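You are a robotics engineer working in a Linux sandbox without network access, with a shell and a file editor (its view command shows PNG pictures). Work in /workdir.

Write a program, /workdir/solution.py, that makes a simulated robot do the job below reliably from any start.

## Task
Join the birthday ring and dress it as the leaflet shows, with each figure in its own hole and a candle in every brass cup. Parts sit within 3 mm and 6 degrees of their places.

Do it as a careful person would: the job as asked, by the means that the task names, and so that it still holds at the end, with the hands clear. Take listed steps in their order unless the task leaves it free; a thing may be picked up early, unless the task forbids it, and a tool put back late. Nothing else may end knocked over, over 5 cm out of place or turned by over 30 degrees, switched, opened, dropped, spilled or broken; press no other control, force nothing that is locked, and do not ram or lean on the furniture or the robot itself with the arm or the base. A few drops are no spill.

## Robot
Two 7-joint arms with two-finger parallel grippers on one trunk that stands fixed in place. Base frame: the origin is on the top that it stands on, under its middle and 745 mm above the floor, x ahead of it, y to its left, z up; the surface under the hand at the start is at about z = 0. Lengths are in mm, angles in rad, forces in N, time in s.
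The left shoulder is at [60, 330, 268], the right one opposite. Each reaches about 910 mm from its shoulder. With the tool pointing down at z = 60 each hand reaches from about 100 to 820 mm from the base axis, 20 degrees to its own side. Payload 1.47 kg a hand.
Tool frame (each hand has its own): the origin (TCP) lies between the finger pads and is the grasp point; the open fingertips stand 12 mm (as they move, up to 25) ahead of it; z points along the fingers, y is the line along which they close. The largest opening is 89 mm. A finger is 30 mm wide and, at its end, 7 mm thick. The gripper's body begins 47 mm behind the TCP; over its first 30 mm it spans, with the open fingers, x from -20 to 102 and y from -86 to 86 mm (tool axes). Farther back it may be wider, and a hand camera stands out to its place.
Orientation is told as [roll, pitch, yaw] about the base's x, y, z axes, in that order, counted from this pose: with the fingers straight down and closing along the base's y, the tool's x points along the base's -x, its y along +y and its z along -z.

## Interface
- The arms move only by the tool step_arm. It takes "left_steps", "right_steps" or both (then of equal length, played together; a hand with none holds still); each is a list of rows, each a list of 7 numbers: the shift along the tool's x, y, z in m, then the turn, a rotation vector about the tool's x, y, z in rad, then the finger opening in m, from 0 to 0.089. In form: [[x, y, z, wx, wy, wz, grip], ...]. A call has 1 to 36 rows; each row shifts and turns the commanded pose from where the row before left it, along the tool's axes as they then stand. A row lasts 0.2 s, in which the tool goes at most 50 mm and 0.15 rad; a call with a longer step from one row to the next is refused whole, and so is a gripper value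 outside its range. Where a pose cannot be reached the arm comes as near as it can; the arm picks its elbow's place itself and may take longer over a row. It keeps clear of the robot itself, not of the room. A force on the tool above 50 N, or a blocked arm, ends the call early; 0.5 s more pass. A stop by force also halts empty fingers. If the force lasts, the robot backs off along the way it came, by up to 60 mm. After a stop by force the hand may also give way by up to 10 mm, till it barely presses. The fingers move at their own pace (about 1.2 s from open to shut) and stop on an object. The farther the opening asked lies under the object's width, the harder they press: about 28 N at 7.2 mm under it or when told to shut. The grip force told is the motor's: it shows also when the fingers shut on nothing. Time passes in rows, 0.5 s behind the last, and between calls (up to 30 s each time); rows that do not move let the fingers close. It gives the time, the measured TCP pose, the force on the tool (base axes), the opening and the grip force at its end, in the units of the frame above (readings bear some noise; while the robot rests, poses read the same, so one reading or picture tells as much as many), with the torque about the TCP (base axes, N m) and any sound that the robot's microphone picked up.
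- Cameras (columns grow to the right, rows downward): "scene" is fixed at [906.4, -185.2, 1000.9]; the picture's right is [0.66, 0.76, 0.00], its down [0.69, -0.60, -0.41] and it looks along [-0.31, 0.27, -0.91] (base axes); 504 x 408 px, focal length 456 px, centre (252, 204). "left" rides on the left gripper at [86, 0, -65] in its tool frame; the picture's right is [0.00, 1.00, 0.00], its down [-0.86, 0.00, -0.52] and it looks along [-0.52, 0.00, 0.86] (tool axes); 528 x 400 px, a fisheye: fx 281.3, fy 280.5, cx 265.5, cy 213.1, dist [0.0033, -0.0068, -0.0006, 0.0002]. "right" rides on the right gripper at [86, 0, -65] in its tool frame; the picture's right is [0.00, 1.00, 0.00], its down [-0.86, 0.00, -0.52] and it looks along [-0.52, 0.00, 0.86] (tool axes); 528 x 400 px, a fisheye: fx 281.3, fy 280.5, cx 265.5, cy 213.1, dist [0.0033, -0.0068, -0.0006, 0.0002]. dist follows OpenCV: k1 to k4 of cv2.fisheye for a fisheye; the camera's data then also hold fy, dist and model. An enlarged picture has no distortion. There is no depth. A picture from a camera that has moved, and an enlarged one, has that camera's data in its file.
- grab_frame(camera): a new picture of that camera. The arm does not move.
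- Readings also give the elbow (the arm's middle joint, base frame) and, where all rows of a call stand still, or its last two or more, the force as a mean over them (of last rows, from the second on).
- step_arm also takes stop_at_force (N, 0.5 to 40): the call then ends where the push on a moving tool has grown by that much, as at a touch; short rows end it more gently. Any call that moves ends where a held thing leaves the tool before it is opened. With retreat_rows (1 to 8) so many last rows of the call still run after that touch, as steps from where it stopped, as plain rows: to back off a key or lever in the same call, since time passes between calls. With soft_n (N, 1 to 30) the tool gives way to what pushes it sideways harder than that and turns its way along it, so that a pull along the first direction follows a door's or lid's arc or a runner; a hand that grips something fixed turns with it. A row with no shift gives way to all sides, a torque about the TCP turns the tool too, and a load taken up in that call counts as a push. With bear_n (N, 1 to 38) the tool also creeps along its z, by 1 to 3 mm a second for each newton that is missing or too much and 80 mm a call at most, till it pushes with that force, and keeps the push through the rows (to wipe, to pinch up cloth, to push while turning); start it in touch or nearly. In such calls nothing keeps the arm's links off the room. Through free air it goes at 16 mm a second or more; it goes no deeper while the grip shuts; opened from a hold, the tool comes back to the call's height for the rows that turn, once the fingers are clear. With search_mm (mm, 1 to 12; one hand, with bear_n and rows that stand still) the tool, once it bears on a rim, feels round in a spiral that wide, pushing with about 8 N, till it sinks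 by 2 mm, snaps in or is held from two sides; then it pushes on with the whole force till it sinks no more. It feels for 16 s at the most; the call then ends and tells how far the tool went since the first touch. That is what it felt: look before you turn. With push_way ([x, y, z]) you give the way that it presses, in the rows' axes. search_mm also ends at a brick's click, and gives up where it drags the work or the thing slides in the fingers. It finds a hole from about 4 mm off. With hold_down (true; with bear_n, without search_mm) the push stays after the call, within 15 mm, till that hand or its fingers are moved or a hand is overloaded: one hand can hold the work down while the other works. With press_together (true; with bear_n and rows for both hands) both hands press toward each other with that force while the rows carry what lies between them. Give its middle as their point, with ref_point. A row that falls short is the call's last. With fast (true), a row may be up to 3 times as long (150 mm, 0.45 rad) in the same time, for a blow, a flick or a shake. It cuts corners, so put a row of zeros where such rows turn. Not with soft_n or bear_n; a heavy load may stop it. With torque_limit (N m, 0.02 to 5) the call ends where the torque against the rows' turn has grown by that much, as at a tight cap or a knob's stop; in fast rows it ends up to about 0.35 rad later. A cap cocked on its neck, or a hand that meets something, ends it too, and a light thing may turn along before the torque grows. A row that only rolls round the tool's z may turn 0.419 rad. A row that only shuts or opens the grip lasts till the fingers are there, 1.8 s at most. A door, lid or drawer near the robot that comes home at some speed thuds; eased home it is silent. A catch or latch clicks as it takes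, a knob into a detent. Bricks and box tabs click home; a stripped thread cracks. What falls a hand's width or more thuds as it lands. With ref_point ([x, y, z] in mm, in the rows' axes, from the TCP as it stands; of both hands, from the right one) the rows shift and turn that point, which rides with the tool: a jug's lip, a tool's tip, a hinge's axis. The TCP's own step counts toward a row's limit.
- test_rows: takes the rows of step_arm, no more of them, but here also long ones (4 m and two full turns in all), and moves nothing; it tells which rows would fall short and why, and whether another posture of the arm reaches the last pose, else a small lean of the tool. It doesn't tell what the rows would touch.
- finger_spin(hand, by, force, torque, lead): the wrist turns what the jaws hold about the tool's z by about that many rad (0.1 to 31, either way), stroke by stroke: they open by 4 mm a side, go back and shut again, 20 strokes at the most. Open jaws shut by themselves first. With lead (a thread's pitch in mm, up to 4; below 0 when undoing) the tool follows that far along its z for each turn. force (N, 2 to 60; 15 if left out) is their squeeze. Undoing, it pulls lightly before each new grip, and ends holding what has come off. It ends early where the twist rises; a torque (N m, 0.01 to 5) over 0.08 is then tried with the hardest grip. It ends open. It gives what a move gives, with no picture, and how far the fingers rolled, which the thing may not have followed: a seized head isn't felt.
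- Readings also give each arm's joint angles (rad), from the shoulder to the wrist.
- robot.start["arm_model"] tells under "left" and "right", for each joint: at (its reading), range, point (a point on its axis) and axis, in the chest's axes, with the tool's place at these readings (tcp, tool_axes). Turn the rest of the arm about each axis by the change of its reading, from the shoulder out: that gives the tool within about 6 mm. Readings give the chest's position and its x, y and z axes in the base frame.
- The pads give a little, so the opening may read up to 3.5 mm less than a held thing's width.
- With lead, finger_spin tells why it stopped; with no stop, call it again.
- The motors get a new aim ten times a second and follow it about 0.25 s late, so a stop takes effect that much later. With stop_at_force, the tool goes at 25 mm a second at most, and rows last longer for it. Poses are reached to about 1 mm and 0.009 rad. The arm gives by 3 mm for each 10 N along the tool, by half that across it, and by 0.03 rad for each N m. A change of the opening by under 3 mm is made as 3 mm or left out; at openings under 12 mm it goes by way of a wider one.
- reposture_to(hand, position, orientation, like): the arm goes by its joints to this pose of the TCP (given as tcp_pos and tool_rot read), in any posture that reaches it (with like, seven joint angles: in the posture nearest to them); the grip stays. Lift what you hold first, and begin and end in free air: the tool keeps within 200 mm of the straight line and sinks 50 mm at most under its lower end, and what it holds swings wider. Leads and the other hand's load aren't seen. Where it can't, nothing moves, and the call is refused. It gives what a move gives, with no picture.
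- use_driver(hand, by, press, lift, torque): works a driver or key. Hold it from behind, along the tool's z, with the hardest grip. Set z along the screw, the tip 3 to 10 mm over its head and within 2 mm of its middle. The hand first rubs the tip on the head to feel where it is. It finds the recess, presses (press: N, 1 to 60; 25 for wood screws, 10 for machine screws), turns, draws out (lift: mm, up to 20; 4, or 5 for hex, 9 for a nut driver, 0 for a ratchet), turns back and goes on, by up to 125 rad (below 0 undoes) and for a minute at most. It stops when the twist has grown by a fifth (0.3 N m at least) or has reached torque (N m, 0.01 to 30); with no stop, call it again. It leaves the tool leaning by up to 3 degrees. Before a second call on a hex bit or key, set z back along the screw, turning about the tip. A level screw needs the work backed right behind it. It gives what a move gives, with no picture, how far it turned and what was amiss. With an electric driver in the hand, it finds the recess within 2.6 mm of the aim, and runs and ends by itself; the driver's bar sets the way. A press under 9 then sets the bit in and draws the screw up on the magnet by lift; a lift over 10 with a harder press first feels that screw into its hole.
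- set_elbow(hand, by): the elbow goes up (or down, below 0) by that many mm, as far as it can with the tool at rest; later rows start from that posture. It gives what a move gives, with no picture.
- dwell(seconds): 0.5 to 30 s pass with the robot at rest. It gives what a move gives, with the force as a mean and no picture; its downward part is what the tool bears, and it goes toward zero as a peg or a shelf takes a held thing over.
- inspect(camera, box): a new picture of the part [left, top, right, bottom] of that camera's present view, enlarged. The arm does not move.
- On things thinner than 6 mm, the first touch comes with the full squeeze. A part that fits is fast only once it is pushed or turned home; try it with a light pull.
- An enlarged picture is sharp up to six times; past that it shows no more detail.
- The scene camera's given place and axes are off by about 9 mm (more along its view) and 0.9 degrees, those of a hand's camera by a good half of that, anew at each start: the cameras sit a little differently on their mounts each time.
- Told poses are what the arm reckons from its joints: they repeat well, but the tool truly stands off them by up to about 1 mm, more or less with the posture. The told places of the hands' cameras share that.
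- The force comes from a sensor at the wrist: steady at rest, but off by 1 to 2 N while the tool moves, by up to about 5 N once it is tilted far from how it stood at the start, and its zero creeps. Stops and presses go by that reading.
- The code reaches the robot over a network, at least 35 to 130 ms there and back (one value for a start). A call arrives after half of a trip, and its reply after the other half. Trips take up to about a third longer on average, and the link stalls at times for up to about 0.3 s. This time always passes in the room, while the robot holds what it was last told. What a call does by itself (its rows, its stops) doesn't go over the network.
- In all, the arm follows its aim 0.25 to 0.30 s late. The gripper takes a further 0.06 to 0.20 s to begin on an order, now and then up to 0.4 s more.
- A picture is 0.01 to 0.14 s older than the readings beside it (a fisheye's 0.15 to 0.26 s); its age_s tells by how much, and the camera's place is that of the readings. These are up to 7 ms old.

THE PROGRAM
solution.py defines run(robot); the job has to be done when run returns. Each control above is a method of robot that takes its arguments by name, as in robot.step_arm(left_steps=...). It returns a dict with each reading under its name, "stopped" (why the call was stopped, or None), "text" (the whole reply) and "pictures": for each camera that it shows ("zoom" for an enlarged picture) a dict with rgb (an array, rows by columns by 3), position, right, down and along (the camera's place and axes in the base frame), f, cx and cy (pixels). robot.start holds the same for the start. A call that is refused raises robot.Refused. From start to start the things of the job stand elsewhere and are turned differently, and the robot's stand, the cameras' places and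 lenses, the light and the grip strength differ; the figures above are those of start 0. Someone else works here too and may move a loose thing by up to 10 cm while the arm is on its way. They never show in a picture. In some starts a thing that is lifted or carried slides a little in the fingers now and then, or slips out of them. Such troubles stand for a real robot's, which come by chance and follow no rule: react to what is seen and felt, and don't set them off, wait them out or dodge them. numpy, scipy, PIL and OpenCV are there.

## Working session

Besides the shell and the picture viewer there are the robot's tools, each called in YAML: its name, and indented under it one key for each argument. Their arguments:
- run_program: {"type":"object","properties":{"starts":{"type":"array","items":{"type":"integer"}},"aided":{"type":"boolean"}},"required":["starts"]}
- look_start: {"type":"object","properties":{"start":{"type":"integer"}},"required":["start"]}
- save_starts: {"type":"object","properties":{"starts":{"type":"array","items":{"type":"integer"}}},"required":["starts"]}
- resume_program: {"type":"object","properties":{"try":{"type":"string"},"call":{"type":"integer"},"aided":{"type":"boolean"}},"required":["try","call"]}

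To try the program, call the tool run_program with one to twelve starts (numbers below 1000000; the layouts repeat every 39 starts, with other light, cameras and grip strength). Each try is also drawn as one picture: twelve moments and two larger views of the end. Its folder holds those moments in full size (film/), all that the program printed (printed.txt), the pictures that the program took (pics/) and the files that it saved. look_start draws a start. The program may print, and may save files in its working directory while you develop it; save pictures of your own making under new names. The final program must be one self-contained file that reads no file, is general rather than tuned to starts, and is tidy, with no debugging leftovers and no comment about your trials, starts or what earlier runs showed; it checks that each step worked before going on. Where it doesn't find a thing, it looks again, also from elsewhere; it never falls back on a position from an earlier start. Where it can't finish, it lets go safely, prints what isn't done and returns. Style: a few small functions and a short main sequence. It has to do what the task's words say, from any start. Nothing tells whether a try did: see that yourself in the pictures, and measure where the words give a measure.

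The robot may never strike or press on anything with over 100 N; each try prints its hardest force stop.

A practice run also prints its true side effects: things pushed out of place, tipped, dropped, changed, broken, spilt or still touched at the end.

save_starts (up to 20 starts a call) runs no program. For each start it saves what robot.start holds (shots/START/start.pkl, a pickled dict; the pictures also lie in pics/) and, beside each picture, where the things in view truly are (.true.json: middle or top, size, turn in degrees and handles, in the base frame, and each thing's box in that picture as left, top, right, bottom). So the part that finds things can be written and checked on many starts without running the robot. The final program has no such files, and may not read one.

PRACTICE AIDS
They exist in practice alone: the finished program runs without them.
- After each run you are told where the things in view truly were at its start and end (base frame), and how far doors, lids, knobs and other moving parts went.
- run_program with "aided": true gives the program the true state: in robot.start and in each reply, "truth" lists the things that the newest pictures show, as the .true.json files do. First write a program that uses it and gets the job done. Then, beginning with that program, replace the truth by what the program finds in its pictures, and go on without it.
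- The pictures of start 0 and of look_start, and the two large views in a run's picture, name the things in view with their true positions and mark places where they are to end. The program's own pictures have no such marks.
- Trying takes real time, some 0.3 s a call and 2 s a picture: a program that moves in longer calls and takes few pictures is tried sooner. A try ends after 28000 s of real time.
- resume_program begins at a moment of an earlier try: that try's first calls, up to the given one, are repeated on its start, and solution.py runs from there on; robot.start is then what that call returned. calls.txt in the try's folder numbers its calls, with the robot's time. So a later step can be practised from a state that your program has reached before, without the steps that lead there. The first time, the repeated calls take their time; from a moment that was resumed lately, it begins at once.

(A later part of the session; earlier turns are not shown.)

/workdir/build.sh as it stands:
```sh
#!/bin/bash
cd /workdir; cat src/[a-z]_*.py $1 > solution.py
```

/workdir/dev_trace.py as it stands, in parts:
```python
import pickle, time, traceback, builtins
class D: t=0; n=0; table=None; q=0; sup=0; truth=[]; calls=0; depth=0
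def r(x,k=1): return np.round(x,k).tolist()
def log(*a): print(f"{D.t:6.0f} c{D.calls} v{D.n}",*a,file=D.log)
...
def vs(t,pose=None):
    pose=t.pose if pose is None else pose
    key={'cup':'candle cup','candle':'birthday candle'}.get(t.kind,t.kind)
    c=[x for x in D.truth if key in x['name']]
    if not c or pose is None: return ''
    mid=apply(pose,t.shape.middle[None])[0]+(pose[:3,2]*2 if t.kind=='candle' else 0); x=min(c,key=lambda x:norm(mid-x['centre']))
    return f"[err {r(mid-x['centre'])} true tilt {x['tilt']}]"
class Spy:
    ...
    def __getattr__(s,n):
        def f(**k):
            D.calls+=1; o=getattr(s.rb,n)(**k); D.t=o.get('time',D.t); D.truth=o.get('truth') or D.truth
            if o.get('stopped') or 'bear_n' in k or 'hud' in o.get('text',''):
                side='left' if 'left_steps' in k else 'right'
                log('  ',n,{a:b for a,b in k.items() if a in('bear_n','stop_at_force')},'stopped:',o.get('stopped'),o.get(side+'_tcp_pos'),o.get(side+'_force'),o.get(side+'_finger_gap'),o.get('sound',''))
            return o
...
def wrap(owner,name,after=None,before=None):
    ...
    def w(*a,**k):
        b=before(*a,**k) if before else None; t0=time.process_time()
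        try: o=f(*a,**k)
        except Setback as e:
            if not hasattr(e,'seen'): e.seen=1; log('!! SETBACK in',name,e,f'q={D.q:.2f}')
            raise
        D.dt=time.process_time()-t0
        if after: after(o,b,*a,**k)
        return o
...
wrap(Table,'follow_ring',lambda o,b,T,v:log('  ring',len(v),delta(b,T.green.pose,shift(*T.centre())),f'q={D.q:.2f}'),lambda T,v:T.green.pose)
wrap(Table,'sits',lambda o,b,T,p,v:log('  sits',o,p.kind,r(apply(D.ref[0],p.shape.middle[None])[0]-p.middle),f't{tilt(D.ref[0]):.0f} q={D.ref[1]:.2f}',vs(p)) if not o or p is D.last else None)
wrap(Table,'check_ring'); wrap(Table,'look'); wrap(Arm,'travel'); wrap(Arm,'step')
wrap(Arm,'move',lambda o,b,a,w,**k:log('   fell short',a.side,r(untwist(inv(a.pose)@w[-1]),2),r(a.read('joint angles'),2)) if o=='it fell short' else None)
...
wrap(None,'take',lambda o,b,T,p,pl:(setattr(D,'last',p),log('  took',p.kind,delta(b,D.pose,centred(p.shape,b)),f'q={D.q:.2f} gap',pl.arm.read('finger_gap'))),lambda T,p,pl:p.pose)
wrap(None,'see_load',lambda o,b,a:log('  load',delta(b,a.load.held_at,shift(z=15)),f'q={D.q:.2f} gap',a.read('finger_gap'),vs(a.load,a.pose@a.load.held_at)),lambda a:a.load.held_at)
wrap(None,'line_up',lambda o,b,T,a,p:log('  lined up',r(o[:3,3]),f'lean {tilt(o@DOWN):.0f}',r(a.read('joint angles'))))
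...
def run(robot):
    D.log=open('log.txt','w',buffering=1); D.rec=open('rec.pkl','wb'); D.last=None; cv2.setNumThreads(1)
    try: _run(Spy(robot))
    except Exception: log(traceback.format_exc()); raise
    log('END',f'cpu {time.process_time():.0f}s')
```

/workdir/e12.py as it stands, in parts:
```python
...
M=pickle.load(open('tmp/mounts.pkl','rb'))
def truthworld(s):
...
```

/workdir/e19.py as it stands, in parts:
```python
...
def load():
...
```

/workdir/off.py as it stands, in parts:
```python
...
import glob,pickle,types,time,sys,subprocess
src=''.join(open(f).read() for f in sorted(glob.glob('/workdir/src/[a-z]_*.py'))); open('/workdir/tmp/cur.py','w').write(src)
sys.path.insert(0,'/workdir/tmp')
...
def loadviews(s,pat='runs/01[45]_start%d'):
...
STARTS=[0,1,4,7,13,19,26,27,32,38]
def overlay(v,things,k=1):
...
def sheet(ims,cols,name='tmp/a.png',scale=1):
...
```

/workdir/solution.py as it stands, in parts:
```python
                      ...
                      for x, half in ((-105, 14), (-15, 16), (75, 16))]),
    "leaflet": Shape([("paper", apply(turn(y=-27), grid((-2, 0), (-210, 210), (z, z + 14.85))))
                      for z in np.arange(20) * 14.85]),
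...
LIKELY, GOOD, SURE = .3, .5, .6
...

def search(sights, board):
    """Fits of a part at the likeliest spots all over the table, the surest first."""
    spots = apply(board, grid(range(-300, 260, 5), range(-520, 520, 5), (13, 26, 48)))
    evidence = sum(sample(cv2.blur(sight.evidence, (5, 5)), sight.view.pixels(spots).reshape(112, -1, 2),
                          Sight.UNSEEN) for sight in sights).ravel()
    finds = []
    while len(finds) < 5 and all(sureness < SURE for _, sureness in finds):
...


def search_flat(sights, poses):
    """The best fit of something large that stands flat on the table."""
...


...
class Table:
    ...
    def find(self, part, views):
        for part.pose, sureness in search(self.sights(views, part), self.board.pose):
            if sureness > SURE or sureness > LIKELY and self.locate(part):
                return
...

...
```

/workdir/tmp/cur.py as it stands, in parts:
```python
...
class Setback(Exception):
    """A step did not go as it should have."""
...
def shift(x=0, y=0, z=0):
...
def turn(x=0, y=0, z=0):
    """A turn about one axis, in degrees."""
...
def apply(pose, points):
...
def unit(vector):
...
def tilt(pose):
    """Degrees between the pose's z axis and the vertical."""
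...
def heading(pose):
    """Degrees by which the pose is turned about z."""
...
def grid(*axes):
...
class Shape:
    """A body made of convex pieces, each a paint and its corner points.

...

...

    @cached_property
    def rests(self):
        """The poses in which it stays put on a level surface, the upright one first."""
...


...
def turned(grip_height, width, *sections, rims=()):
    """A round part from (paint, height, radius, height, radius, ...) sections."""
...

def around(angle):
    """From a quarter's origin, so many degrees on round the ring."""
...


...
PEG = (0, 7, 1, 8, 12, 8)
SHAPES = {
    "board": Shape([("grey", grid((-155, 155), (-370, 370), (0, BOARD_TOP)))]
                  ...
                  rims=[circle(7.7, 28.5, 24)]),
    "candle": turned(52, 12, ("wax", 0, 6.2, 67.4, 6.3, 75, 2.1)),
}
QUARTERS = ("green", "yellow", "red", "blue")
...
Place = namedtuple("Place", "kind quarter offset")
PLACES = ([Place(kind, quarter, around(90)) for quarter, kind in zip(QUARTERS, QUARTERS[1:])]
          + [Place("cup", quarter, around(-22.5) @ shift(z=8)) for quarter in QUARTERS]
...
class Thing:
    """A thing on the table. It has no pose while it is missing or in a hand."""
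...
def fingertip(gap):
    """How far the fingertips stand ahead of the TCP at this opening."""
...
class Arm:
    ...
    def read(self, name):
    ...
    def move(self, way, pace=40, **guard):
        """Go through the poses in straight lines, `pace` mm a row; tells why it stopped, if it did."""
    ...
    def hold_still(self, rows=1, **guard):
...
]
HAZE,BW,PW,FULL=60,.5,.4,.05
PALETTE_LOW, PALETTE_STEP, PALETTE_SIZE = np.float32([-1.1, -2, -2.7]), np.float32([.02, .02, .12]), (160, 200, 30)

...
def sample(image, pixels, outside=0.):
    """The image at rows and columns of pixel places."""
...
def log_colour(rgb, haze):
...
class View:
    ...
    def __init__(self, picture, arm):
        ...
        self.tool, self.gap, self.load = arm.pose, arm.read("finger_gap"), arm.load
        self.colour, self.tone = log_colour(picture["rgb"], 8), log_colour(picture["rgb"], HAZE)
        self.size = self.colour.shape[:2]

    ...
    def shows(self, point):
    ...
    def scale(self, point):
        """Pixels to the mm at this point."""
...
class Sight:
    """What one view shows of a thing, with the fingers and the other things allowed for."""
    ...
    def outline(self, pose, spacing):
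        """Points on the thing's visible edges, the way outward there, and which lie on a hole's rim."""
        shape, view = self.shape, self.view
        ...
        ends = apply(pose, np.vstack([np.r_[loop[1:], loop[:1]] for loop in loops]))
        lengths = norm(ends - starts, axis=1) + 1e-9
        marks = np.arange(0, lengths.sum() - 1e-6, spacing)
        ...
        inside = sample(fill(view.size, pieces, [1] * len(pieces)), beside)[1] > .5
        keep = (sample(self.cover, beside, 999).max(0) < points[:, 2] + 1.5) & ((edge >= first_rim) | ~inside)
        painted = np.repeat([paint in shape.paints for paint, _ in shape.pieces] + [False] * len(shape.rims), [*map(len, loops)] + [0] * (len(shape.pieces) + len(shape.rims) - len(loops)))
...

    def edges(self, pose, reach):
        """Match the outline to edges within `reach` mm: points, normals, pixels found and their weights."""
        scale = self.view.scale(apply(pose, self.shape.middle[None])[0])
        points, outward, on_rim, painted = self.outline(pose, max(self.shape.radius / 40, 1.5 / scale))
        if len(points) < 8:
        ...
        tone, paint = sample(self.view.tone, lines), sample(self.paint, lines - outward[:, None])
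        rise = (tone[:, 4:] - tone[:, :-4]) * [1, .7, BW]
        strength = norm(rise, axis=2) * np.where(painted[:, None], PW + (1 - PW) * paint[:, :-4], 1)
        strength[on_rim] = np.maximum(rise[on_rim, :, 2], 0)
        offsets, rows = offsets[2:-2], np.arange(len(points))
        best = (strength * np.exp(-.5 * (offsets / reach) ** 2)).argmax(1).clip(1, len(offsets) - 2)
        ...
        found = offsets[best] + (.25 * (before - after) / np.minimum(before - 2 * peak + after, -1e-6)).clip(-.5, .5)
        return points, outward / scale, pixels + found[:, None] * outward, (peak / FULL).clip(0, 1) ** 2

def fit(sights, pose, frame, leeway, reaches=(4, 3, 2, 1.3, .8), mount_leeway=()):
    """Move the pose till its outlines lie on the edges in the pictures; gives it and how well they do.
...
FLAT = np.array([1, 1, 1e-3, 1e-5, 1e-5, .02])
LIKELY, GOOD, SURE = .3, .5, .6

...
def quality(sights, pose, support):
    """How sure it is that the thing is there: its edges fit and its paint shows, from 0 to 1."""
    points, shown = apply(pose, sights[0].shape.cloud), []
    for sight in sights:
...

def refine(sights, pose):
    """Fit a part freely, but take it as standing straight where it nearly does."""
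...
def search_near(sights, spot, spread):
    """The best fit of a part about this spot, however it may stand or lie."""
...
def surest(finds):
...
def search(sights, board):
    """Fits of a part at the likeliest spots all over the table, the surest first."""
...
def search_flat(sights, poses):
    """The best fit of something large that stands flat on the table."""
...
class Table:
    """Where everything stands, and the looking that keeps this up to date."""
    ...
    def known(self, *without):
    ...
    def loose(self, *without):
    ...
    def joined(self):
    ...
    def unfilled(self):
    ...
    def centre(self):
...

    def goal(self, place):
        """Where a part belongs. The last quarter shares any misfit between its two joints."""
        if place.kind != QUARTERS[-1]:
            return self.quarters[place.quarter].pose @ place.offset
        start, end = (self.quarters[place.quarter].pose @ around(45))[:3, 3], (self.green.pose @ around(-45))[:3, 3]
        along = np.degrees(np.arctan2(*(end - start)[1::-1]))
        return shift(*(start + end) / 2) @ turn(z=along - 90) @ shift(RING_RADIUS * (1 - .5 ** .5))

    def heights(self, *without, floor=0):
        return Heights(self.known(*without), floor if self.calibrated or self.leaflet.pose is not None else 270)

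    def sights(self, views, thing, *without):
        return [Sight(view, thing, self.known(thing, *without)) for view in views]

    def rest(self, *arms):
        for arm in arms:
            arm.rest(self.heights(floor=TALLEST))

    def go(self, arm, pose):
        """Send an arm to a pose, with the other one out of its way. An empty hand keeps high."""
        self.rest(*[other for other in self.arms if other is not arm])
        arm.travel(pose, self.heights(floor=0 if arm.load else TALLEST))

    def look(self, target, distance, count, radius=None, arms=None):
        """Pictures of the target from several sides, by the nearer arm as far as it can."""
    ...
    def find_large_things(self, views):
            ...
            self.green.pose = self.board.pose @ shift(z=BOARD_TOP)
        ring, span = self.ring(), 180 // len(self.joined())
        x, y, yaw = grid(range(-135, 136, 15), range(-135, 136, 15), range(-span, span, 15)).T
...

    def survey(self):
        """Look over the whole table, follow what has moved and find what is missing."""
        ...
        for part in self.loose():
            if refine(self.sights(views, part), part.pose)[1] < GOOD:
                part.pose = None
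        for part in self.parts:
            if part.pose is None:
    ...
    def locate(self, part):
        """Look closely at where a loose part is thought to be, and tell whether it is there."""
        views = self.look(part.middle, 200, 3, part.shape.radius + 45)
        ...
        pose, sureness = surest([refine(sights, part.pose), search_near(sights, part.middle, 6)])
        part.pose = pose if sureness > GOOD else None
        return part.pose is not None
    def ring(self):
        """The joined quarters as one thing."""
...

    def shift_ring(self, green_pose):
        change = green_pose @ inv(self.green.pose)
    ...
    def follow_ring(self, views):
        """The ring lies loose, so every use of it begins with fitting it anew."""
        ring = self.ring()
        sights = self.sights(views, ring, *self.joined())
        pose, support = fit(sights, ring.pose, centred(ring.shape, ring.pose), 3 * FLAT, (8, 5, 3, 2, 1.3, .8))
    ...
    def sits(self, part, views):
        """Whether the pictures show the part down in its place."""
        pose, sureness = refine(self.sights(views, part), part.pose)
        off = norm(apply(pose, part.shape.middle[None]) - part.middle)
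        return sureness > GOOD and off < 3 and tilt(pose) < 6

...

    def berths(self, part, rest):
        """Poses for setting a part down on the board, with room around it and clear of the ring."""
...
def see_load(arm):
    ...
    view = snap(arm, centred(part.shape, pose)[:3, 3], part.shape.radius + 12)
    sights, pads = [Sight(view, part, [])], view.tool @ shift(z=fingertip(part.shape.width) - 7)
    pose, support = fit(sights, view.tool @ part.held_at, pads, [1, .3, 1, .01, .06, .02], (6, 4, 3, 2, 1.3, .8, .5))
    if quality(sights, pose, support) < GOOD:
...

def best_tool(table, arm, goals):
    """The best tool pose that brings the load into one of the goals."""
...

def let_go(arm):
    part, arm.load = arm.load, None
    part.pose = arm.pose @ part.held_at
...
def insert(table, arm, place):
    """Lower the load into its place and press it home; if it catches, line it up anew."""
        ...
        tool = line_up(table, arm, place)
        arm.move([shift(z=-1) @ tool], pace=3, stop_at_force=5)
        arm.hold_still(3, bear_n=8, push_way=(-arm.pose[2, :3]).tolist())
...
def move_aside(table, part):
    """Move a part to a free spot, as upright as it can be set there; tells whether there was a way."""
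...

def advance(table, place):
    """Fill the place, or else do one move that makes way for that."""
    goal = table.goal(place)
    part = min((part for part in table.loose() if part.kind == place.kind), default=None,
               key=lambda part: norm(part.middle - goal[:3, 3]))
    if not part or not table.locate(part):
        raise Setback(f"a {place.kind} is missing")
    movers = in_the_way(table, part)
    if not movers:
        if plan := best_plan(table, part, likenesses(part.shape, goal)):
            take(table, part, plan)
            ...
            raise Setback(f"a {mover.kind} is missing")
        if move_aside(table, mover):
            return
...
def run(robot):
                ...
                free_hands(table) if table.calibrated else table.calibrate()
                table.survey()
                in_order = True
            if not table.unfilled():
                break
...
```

```bash
cd /workdir && cp -r src tmp/src_016 && python3 - <<'E'
def sub(f,*pairs):
    s=open('src/'+f).read()
    for a,b in zip(pairs[::2],pairs[1::2]):
        if isinstance(a,tuple):
            i=s.index(a[0]);j=s.index(a[1],i) if a[1] else len(s);s=s[:i]+b+s[j:]
        else:
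            assert s.count(a)==1,(f,a,s.count(a));s=s.replace(a,b)
    open('src/'+f,'w').write(s)
open('edit.py','w').write('''def sub(f,*pairs):
    f=f if '.' in f else __import__('glob').glob(f'/workdir/src/{f}_*.py')[0]; s=open(f).read()
    for a,b in zip(pairs[::2],pairs[1::2]):
        if isinstance(a,tuple):
            i=s.index(a[0]);j=s.index(a[1],i) if a[1] else len(s);s=s[:i]+b+s[j:]
        else:
            assert s.count(a)==1,(f,a,s.count(a));s=s.replace(a,b)
    open(f,'w').write(s)
''')
sub('a_model.py','("wax", 0, 6.2, 67.4, 6.3, 75, 2.1)','("wax", 0, 6.2, 70.5, 6.25, 79, 1)',
'turned(52, 12,','turned(56, 12,',
'''    @cached_property
    def rests''','''    def moved(self, pose):
        return Shape([(paint, apply(pose, corners)) for paint, corners in self.pieces],
                     [apply(pose, rim) for rim in self.rims])

    @cached_property
    def rests''',
('def around(angle):','SHAPES = {'),'''def around(angle, slack=0):
    """From a quarter's origin, so many degrees on round the ring; slack in the joints widens the ring."""
    return shift(-RING_RADIUS - slack) @ turn(z=angle) @ shift(RING_RADIUS + slack)


RING_RADIUS, SLACK, SITE = 79, .3, 110
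BOARD_TOP, RACK_TOP, TALLEST = 9, 23, 88
PEG = (0, 7, 1, 8, 12, 8)
''',
'Place(kind, quarter, around(90))','Place(kind, quarter, around(90, SLACK))')
sub('c_see.py','HAZE,BW,PW,FULL=60,.5,.4,.05\n','','log_colour(picture["rgb"], HAZE)','log_colour(picture["rgb"], 60)',
('        """Points on the thing\'s visible edges','        lengths = norm'),'''        """Points on the thing's visible edges, the way outward there, and the paint they bound (or "hole")."""
        shape, view = self.shape, self.view
        pieces = view.pieces(shape, pose)
        loops = [(paint, corners[cv2.convexHull(np.float32(pixels), returnPoints=False)[:, 0]])
                 for (paint, corners), pixels in zip(shape.pieces, pieces)]
        if unit((view.camera - pose)[:3, 3]) @ pose[:3, 2] > .4:
            loops += [("hole", rim[::-1]) for rim in shape.rims]
        starts = apply(pose, np.vstack([loop for _, loop in loops]))
        ends = apply(pose, np.vstack([np.r_[loop[1:], loop[:1]] for _, loop in loops]))
''',
('        keep = (sample(self.cover','    def edges'),'''        paints = np.repeat([paint for paint, _ in loops], [len(loop) for _, loop in loops])[edge]
        keep = (sample(self.cover, beside, 999).max(0) < points[:, 2] + 1.5) & ((paints == "hole") | ~inside)
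        return points[keep], outward[keep], paints[keep]

''',
'points, outward, on_rim, painted = self','points, outward, paints = self',
('        rise = (tone','        offsets, rows'),'''        rise = (tone[:, 4:] - tone[:, :-4]) * [1, .7, .5]
        painted, on_rim = np.isin(paints, list(self.shape.paints)), paints == "hole"
        strength = norm(rise, axis=2) * np.where(painted[:, None], .4 + .6 * paint[:, :-4], 1)
        strength[on_rim] = np.maximum(rise[on_rim, :, 2], 0)
''','(peak / FULL)','(peak / .05)')
sub('d_find.py',('    points, shown = apply','def refine'),'''    shown = []
    for sight in sights:
        points = apply(pose, sight.shape.cloud)
        pixels = sight.view.pixels(points)[None]
        shown += list(sample(sight.paint, pixels)[sample(sight.cover, pixels, 999) < points[:, 2]])
    return np.sqrt(support * min(1.3 * np.mean(shown), 1)) if len(shown) > 30 else 0


''')
sub('e_table.py',('    def goal(','    def heights'),'''    def goal(self, place):
        """Where a part belongs. A quarter aims to close the ring; one between two others shares any misfit."""
        before = self.quarters[place.quarter].pose
        if place.kind not in QUARTERS:
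            return before @ place.offset
        count = QUARTERS.index(place.kind) + 1
        after = self.quarters[QUARTERS[count % 4]]
        start = before @ around(45, SLACK)
        end = (after.pose if after.place else self.green.pose @ around(90 * count, SLACK)) @ around(-45, SLACK)
        along = np.degrees(np.arctan2(end[1, 3] - start[1, 3], end[0, 3] - start[0, 3]))
        first, last = (shift(*joint[:3, 3]) @ turn(z=along - 90 + angle) @ around(-angle, SLACK)
                       for joint, angle in ((start, -45), (end, 45)))
        return (first + last) / 2 if after.place else first

    def fills(self, part, pose, place):
        """Whether the part, in this pose, sits in that place."""
        if part.kind != place.kind or not self.quarters[place.quarter].place:
            return False
        off, middle = inv(self.goal(place)) @ pose, part.shape.middle[None]
        straight = tilt(off) < 6 if part.shape.is_round else tilt(off) < 3 and abs(heading(off)) < 6
        return straight and norm(apply(off, middle) - middle) < 3

''',
('        ring, span = self.ring()','    def survey'),'''        span, frame = 180 // len(self.joined()), shift(*self.centre())
        x, y, yaw = grid(range(-135, 136, 15), range(-135, 136, 15), range(-span, span, 15)).T
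        self.shift_ring(search_flat(self.ring_sights(views, *self.parts),
                                    frame @ shift(x, y) @ turn(z=yaw) @ inv(frame) @ self.green.pose))

''',
'''            if refine(self.sights(views, part), part.pose)[1] < GOOD:
                part.pose = None
''','''            pose, sureness = refine(self.sights(views, part), part.pose)
            part.pose = pose if sureness > SURE else None
''',
('        """Look closely at where a loose','    def shift_ring'),'''        """Look closely at where a part is thought to be; note what place it fills and tell whether it is there."""
        views = self.look(part.middle, 200, 3, part.shape.radius + 45)
        sights = self.sights(views, part)
        pose, sureness = surest([refine(sights, part.pose), search_near(sights, part.middle, 6)])
        part.pose = part.place = None
        if sureness > GOOD:
            part.pose = pose
            part.place = next((place for place in self.unfilled() if self.fills(part, pose, place)), None)
        for other in self.parts:
            if other.place and not self.quarters[other.place.quarter].place:
                other.place = None
        return sureness > GOOD

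    def ring_sights(self, views, *without):
        """Sights of all the joined quarters, each as a part of the green one."""
        members = {quarter: Thing(quarter.kind, quarter.shape.moved(inv(self.green.pose) @ quarter.pose))
                   for quarter in self.joined()}
        return [Sight(view, member, self.known(quarter, *without))
                for quarter, member in members.items() for view in views]

''',
('        ring = self.ring()\n        sights','    def berths'),'''        sights = self.ring_sights(views)
        pose, support = fit(sights, self.green.pose, shift(*self.centre()), 3 * FLAT + [0, 0, .3, 0, 0, 0],
                            (8, 5, 3, 2, 1.3, .8))
        if quality(sights, pose, support) < GOOD:
            raise Setback("the ring is not where it was")
        self.shift_ring(pose)

    def check_ring(self):
        """Measure each joint of the ring, and look whether all that has been put in place is there."""
        views = self.look(self.centre(), 250, 3, 125)
        self.follow_ring(views)
        for quarter in self.joined():
            quarter.pose = fit(self.sights(views, quarter), quarter.pose, quarter.pose, FLAT, (3, 2, 1.3, .8))[0]
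        for part in self.parts[1:]:
            if part.place:
                part.pose = self.goal(part.place) if part.shape.is_round else part.pose
                pose, sureness = refine(self.sights(views, part), part.pose)
                if not (sureness > GOOD and self.fills(part, pose, part.place) or self.locate(part)):
                    raise Setback(f"a {part.kind} is gone from its place")

''')
sub('f_work.py',('    pose, support = fit(sights, view.tool @ part.held_at','def best_tool'),'''    for swivel, slide in [(0, 0), *product((0, -12, 12, -30, 30, -50, 50), (-2, 4, 10))]:
        guess = shift(z=-slide) @ pads @ turn(y=swivel) @ inv(pads) @ view.tool @ part.held_at
        finds.append(fit(sights, guess, pads, [2, .3, 2, .01, .1, .02], (6, 4, 3, 2, 1.3, .8, .5)))
        if finds[-1][1] > .62:
            break
    pose, support = surest(finds)
    if support < .42:
        raise Setback(f"the {part.kind} has shifted in the fingers")
    part.held_at = inv(view.tool) @ pose


''',
'''    sights, pads = [Sight(view, part, [])], view.tool @ shift(z=fingertip(part.shape.width) - 7)
''','''    sights, finds = [Sight(view, part, [])], []
    pads = view.tool @ shift(z=fingertip(part.shape.width) - 7)
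''',
('        arm.move([shift(z=-1) @ tool], pace=3','            let_go(arm)\n            part.pose, part.place'),'''        arm.move([shift(z=-1) @ tool], pace=2, stop_at_force=4)
        if (arm.pose - tool)[2, 3] > 1.5:
            arm.hold_still(12, bear_n=8, push_way=(-arm.pose[2, :3]).tolist())
        if (arm.pose - tool)[2, 3] < 3:
''',
('def advance(','    movers = in_the_way'),'''def advance(table, place):
    """Fill the place, or else do one move that makes way for that."""
    goal = table.goal(place)
    part = min((part for part in table.loose() if part.kind == place.kind), default=None,
               key=lambda part: norm(part.middle - goal[:3, 3]))
    if not part or not table.locate(part):
        raise Setback(f"a {place.kind} is missing")
    if part.place:
        return
''',
'''        if move_aside(table, mover):''','''        if mover.place or move_aside(table, mover):''',
'''                table.survey()
''','''                table.survey()
                table.check_ring()
''')
E
python3 - <<'E'
import sys;sys.path.insert(0,'/workdir')
from edit import sub
sub('/workdir/dev_trace.py',
"class D: t=0;","class Cap(Exception): pass\nclass D: setbacks=0; t=0;",
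"D.calls+=1; o=","D.calls+=1\n            if D.calls>1300 or D.setbacks>6: raise Cap()\n            o=",
"e.seen=1; log(","e.seen=1; D.setbacks+=1; log(",
"+(pose[:3,2]*2 if t.kind=='candle' else 0)","",
("wrap(Table,'sits'","wrap(Table,'check_ring')"),"""wrap(Table,'fills',lambda o,b,T,p,pose,pl:log('  fills',o,p.kind,pl.quarter,r(apply(inv(T.goal(pl))@pose,p.shape.middle[None])[0]-p.shape.middle),f't{tilt(pose):.0f} h{heading(inv(T.goal(pl))@pose)*(not p.shape.is_round):.1f} q={D.q:.2f}',vs(p,pose)) if p.place and not o or o and (p is D.last or not p.place) else None)
""",
"f'q={D.q:.2f} gap',a.read('finger_gap'),vs(a.load","f's={D.q:.2f} gap',a.read('finger_gap'),vs(a.load",
"    except Exception: log(","    except Cap: log('CAPPED')\n    except Exception: log(")
E
cat > e23.py <<'E'
"""survey test with current Table logic on stored survey views"""
from e12 import *
import cur
from multiprocessing import Pool
def one(s):
    cv2.setNumThreads(1);t0=time.time()
    arms,V=loadviews(s);W=truthworld(s);out=[]
    for h,a in arms.items(): a.mount,a.grey=M[s,h]
    T=Table(types.SimpleNamespace(start=pickle.load(open(f'shots/{s}/start.pkl','rb'))));T.board.pose=W[0].pose;T.green.pose=W[1].pose
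    views=[v for v in V if v.tag=='survey'];T.find_large_things(views)
    for p in T.parts[1:]:
        F=search(T.sights(views,p),T.board.pose);o=[];good=None
        for pose,q in F:
            if pose is None: continue
            p.pose=pose;x=min((t for t in W[2:] if t.kind==p.kind),key=lambda t:norm(p.middle-t.centre),default=None)
            if x is None: o.append('?');good=pose;continue
            e=norm(p.middle-x.centre);ok=e<4 and abs(tilt(pose)-x.tilt)<10
            if e<12 and good is None: good=pose
            if q>.25: o.append(f"{q:.2f}{'' if ok else f'!{e:.0f}/{tilt(pose)-x.tilt:.0f}'}")
        p.pose=good;out.append(p.kind[:3]+' '+','.join(o))
    return f'{s} n{len(views)} {time.time()-t0:.0f}s '+'|'.join(out)
if __name__=='__main__':
    for o in Pool(2).imap(one,[int(a) for a in sys.argv[1:]] or STARTS): print(o,flush=True)
E
cd /workdir; export OMP_NUM_THREADS=1; time python3 e23.py
```

```text
0 n12 45s yel 0.79|red 0.84|blu 0.81|toa 0.90|fir 0.85|aco 0.84|gno 0.90|cup 0.78|cup 0.76|cup 0.76|cup 0.72|can 0.82|can 0.83|can 0.89|can 0.91
1 n12 49s yel 0.87|red 0.86|blu 0.90|toa 0.81|fir 0.78|aco 0.84|gno 0.74!346/143|cup 0.76|cup 0.74|cup 0.70|cup 0.73,0.37!153/139,0.33!184/98|can 0.79|can 0.79|can 0.84|can 0.84
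4 n12 47s yel 0.85|red 0.78|blu 0.89|toa 0.79|fir 0.82|aco 0.74|gno 0.61,0.49!429/24|cup 0.68|cup 0.72|cup 0.67|cup 0.67!3/94|can 0.81|can 0.81|can 0.85|can 0.85
7 n12 51s yel 0.77|red 0.75|blu 0.85|toa 0.84,0.41!481/96,0.31!274/99|fir 0.82|aco 0.83,0.37!550/59|gno 0.82|cup 0.78|cup 0.75|cup 0.77|cup 0.71|can 0.81|can 0.86|can 0.90|can 0.88
13 n12 43s yel 0.87|red 0.87|blu 0.90|toa 0.79|fir 0.79|aco 0.86|gno 0.83|cup 0.80|cup 0.73|cup 0.74|cup 0.67|can 0.74!13/0|can 0.78|can 0.81|can 0.89
19 n12 47s yel 0.81|red 0.85|blu 0.74|toa 0.78,0.40!514/95|fir 0.82|aco 0.70,0.30!323/-8,0.29!511/6|gno 0.84|cup 0.75|cup 0.65!4/-103|cup 0.72|cup 0.64|can 0.77|can 0.82|can 0.80|can 0.78
26 n12 46s yel 0.86|red 0.84|blu 0.86,0.30!503/61|toa 0.84|fir 0.81|aco 0.81|gno 0.79|cup 0.61|cup 0.73|cup 0.67|cup 0.70|can 0.78!9/0|can 0.80|can 0.83|can 0.84
27 n12 53s yel 0.81|red 0.80|blu 0.82|toa 0.82,0.37!566/103|fir 0.69|aco 0.75|gno 0.76|cup 0.71!4/0|cup 0.73|cup 0.65!3/108|cup 0.69,0.41!480/12,0.37!317/133,0.36!470/105,0.36!418/11|can 0.78|can 0.75|can 0.79|can 0.82
32 n12 43s yel 0.88|red 0.88|blu 0.87|toa 0.85|fir 0.85|aco 0.88|gno 0.85|cup 0.78|cup 0.74|cup 0.71|cup 0.75|can 0.89|can 0.90|can 0.88|can 0.91
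38 n12 44s yel 0.78|red 0.86|blu 0.90|toa 0.88|fir 0.83|aco 0.84|gno 0.83!499/7,0.35!340/-48|cup 0.76|cup 0.75|cup 0.79|cup 0.72|can 0.89|can 0.87|can 0.88|can 0.89
real	4m4.693s
user	7m37.362s
sys	0m5.573s
```

```bash
cd /workdir && cat > e24.py <<'E'
from e12 import *
ims=[]
for s in (1,38):
    arms,V=loadviews(s);W=truthworld(s)
    for h,a in arms.items(): a.mount,a.grey=M[s,h]
    T=Table(types.SimpleNamespace(start=pickle.load(open(f'shots/{s}/start.pkl','rb'))));T.board.pose=W[0].pose;T.green.pose=W[1].pose
    views=[v for v in V if v.tag=='survey'];T.find_large_things(views)
    for p in T.parts[1:4]: p.pose=search(T.sights(views,p),T.board.pose)[0][0]
    p=T.parts[7];F=search(T.sights(views,p),T.board.pose);p.pose=F[0][0];print(s,p.middle,tilt(p.pose),F[0][1],[(t.centre,t.tilt) for t in W[2:] if t.kind=='gnome'],T.leaflet.pose[:3,3],[(t.kind,t.middle.round()) for t in T.parts[:4]])
    vs=sorted((v for v in views if v.shows(p.middle)),key=lambda v:-v.scale(p.middle))[:3]
    ims+=[overlay(v,[p,T.leaflet]) for v in vs]
sheet(ims,3)
E
export OMP_NUM_THREADS=1; time python3 e24.py
```

```text
1 [230.17262186  90.9989296   46.53472305] 28.264516342350255 0.6687730339784855 [([487.0, 330.0, 45.0], 0)] [ 2.72075097e+02 -3.09120101e+01 -1.99898768e-02] [('green', array([374.,   0.,  19.])), ('yellow', array([ 469., -215.,   19.])), ('red', array([ 601., -295.,   19.])), ('blue', array([ 374., -215.,   19.]))]
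38 [267.48515451 -23.54327993  38.39446874] 105.80005315916974 0.8286083126015377 [([473.0, 430.0, 12.0], 94)] [ 2.85556826e+02  4.54917639e+01 -1.06278884e-03] [('green', array([374.,  -1.,  19.])), ('yellow', array([ 604., -309.,   19.])), ('red', array([ 635., -108.,   18.])), ('blue', array([ 386., -268.,   18.]))]
real	0m35.588s
user	0m34.519s
sys	0m1.300s
```

View /workdir/tmp/a.png

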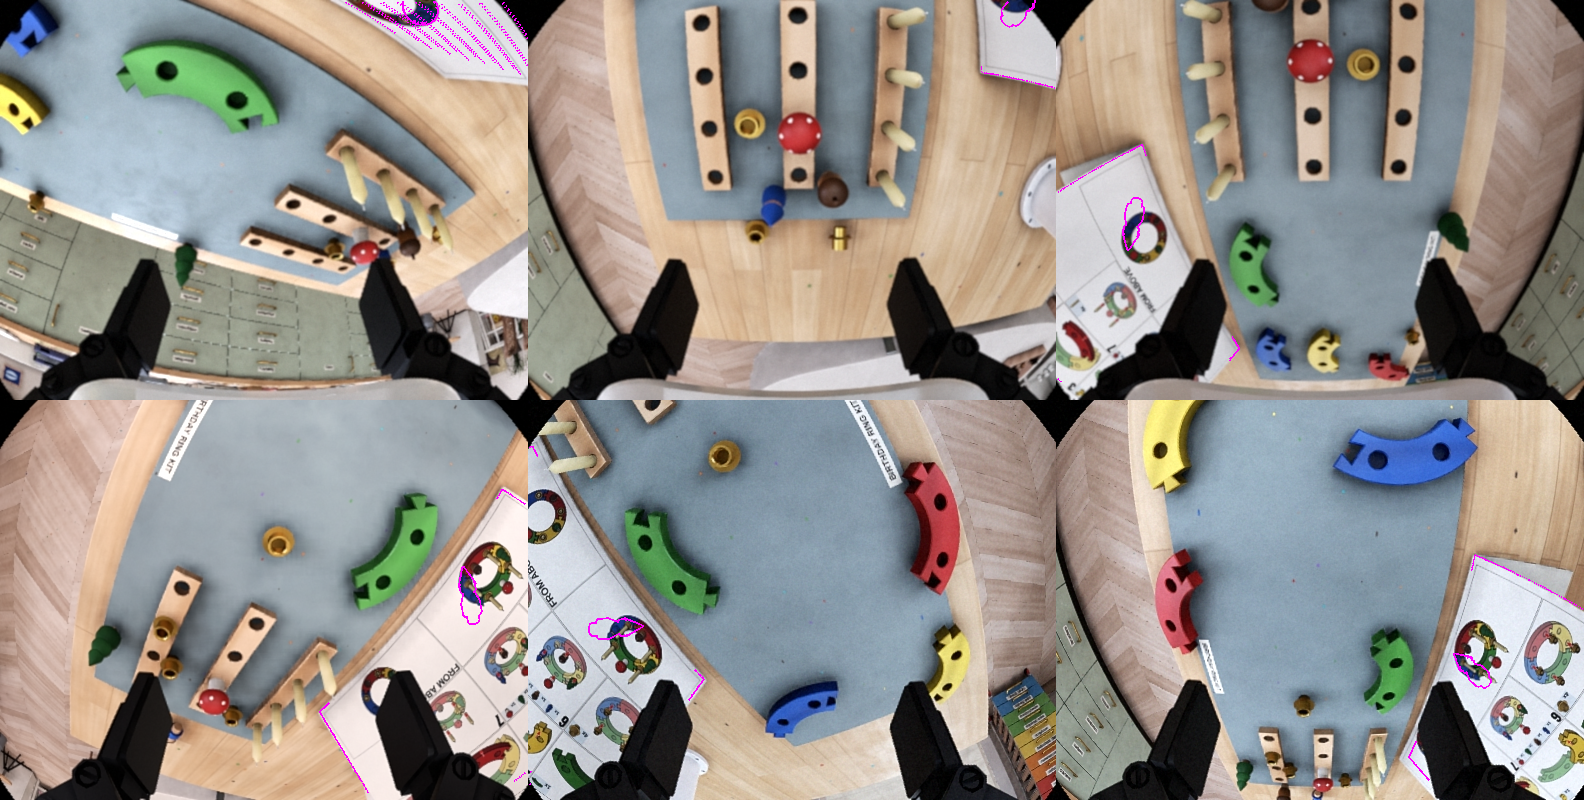

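```bash
cd /workdir && python3 - <<'E'
from edit import sub
sub('d',('    """How sure it is','def refine'),'''    """How sure it is that the thing is there: it is in plain view, its edges fit and its paint shows; 0 to 1."""
    shown, in_view = [0], 0
    for sight in sights:
        points = apply(pose, sight.shape.cloud)
        pixels = sight.view.pixels(points)[None]
        bare = sample(sight.cover, pixels, 999) < points[:, 2]
        shown += list(sample(sight.paint, pixels)[bare])
        in_view = max(in_view, bare.mean())
    return np.sqrt(support * min(1.3 * np.mean(shown), 1)) * min(in_view / .6, 1)


''','LIKELY, GOOD, SURE = .3, .5, .6','LIKELY, GOOD, SURE = .35, .55, .68')
sub('e','part.pose = pose if sureness > SURE else None','part.pose = pose if sureness > GOOD else None')
E
export OMP_NUM_THREADS=1; time python3 e23.py 1 38 13 32; sed -i 's/,.7)$/,.7)/' e14.py; time python3 e14.py
```

```text
1 n12 48s yel 0.87|red 0.86|blu 0.90|toa 0.81|fir 0.78|aco 0.84|gno 0.74!346/143|cup 0.76|cup 0.74|cup 0.70|cup 0.73,0.31!162/105,0.29!184/33|can 0.79|can 0.79|can 0.84|can 0.84
38 n12 41s yel 0.78|red 0.86|blu 0.90|toa 0.88|fir 0.83|aco 0.84|gno 0.71,0.44!333/21|cup 0.77|cup 0.75|cup 0.79|cup 0.72|can 0.89|can 0.87|can 0.88|can 0.89
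13 n12 44s yel 0.87|red 0.87|blu 0.90|toa 0.78|fir 0.80|aco 0.86|gno 0.83|cup 0.80|cup 0.73!2/126|cup 0.74|cup 0.68!1/133,0.36!405/72,0.33!350/148,0.25!361/149|can 0.78|can 0.81|can 0.89|can 0.88
32 n12 45s yel 0.88|red 0.88|blu 0.87,0.35!211/79|toa 0.86|fir 0.85|aco 0.88|gno 0.85|cup 0.78|cup 0.73|cup 0.72|cup 0.75|can 0.89|can 0.90|can 0.88|can 0.91
0 toad58 0.88 1.4/1
1 cup63 0.90 1.2/0
4 cup8 0.89 1.1/-1 | gnom112 0.87 1.3/-0 | red18 0.90 1.6/-0
7 cup7 0.91 1.5/-0 | fir100 0.94 2.1/-0 | cup63 0.89 2.3/-0
13 fir50 0.93 3.8/1
19 acor84 0.91 1.0/-0 | toad0 0.85 1.9/4 | cup7 0.84 0.8/1 | red12 0.96 0.5/-0 | cup109 0.93 0.9/1
26 cand4 0.89 0.9/-1 | cand0 0.88 1.4/0 | gnom70 0.93 1.5/-0 | cand4 0.83 0.8/-0 | cand0 0.89 1.6/0 | gnom70 0.92 1.6/-0
27 fir100 0.90 1.7/-0 | !!cup0 0.43 9.5/87 | gnom59 0.93 1.8/1
32 fir56 0.93 1.2/0
38 gnom94 0.94 0.6/-0 | cup7 0.86 0.8/-1 | red15 0.95 0.8/0
real	1m32.918s
user	2m53.387s
sys	0m2.691s

real	0m15.080s
user	0m26.556s
sys	0m0.616s
```

```bash
cd /workdir && python3 - <<'E'
import cv2,numpy as np
a=[cv2.imread(f'tmp/c{s}.png') for s in (13,32,27)]
print([x.shape for x in a])
cv2.imwrite('tmp/a.png',np.vstack([x[:370,:1480] for x in a]))
E
```

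```text
[(370, 1478, 3), (370, 1478, 3), (370, 1478, 3)]
```

View /workdir/tmp/a.png

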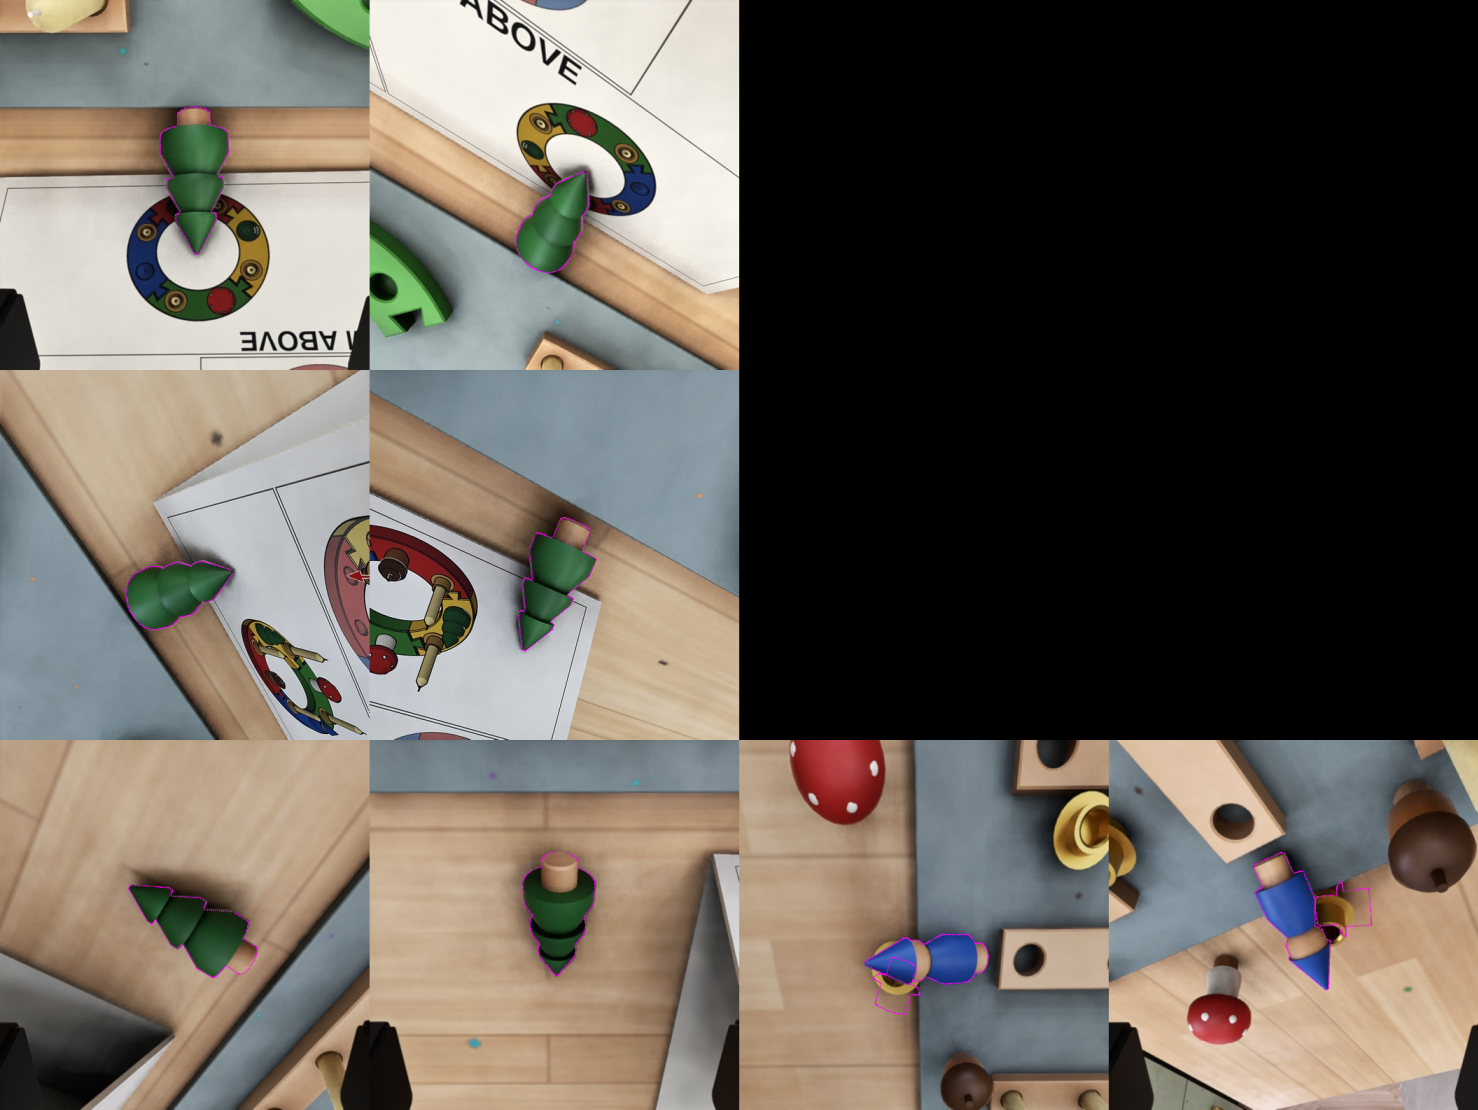

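```bash
cd /workdir && python3 - <<'E'
from edit import sub
sub('a','BOARD_TOP, RACK_TOP, TALLEST = 9, 23, 88\n','BOARD_TOP, RACK_TOP, TALLEST = 9, 23, 88\nLEAFLET_LEAN = turn(y=-27)\n','apply(turn(y=-27), grid','apply(LEAFLET_LEAN, grid')
sub('d',('def search(sights','def search_flat'),'''def search(sights, board, leaflet):
    """Fits of a part at the likeliest spots all over the table, the surest first."""
    def printed(points):
        x, y, _ = apply(inv(leaflet @ LEAFLET_LEAN), points).T
        return (x < 5) & (abs(y) < 210)

    spots = apply(board, grid(range(-300, 260, 5), range(-520, 520, 5), (13, 26, 48)))
    evidence = sum(sample(cv2.blur(sight.evidence, (5, 5)), sight.view.pixels(spots).reshape(112, -1, 2),
                          Sight.UNSEEN) for sight in sights).ravel() * ~printed(spots)
    finds = []
    for _ in range(7):
        spot = spots[evidence.argmax()]
        evidence[norm((spots - spot)[:, :2], axis=1) < 25] = 0
        nearest = sorted((sight for sight in sights if sight.view.shows(spot)), key=lambda sight: -sight.view.scale(spot))
        pose, sureness = search_near(nearest[:5], spot, 4)
        if sureness > LIKELY and not printed(apply(pose, sights[0].shape.middle[None])):
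            finds.append((pose, sureness))
            if sureness > SURE:
                break
    return sorted(finds, key=lambda found: -found[1])


''')
sub('e','''self.board.pose):
            if sureness > SURE or sureness > LIKELY and self.locate(part):''','''self.board.pose, self.leaflet.pose):
            if sureness > SURE or self.locate(part):''')
E
sed -i 's/T.board.pose);o=/T.board.pose,T.leaflet.pose);o=/' e23.py; export OMP_NUM_THREADS=1; time python3 e23.py 1 13 32 4;  ./build.sh dev_trace.py; python3 -c "import solution"; wc -l solution.py
```

```text
1 n12 51s yel 0.87|red 0.86|blu 0.90|toa 0.81|fir 0.78|aco 0.84|gno 0.84|cup 0.77|cup 0.74|cup 0.70|cup 0.73|can 0.79|can 0.79|can 0.84|can 0.84
13 n12 58s yel 0.87|red 0.87|blu 0.90|toa 0.78|fir 0.79|aco 0.86|gno 0.83|cup 0.80|cup 0.72|cup 0.75|cup 0.67|can 0.78|can 0.81|can 0.89|can 0.88
32 n12 45s yel 0.88|red 0.88|blu 0.87,0.35!211/79|toa 0.86|fir 0.85|aco 0.88|gno 0.85|cup 0.78|cup 0.73|cup 0.72|cup 0.75|can 0.89|can 0.90|can 0.88|can 0.91
4 n12 80s yel 0.85|red 0.78|blu 0.89|toa 0.79|fir 0.82|aco 0.74|gno 0.61,0.61|cup 0.70!2/125|cup 0.72|cup 0.68!3/96,0.67,0.35!298/149|cup 0.67|can 0.81|can 0.81|can 0.85|can 0.85
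1322 solution.py
real	2m17.988s
user	3m48.899s
sys	0m2.444s
```

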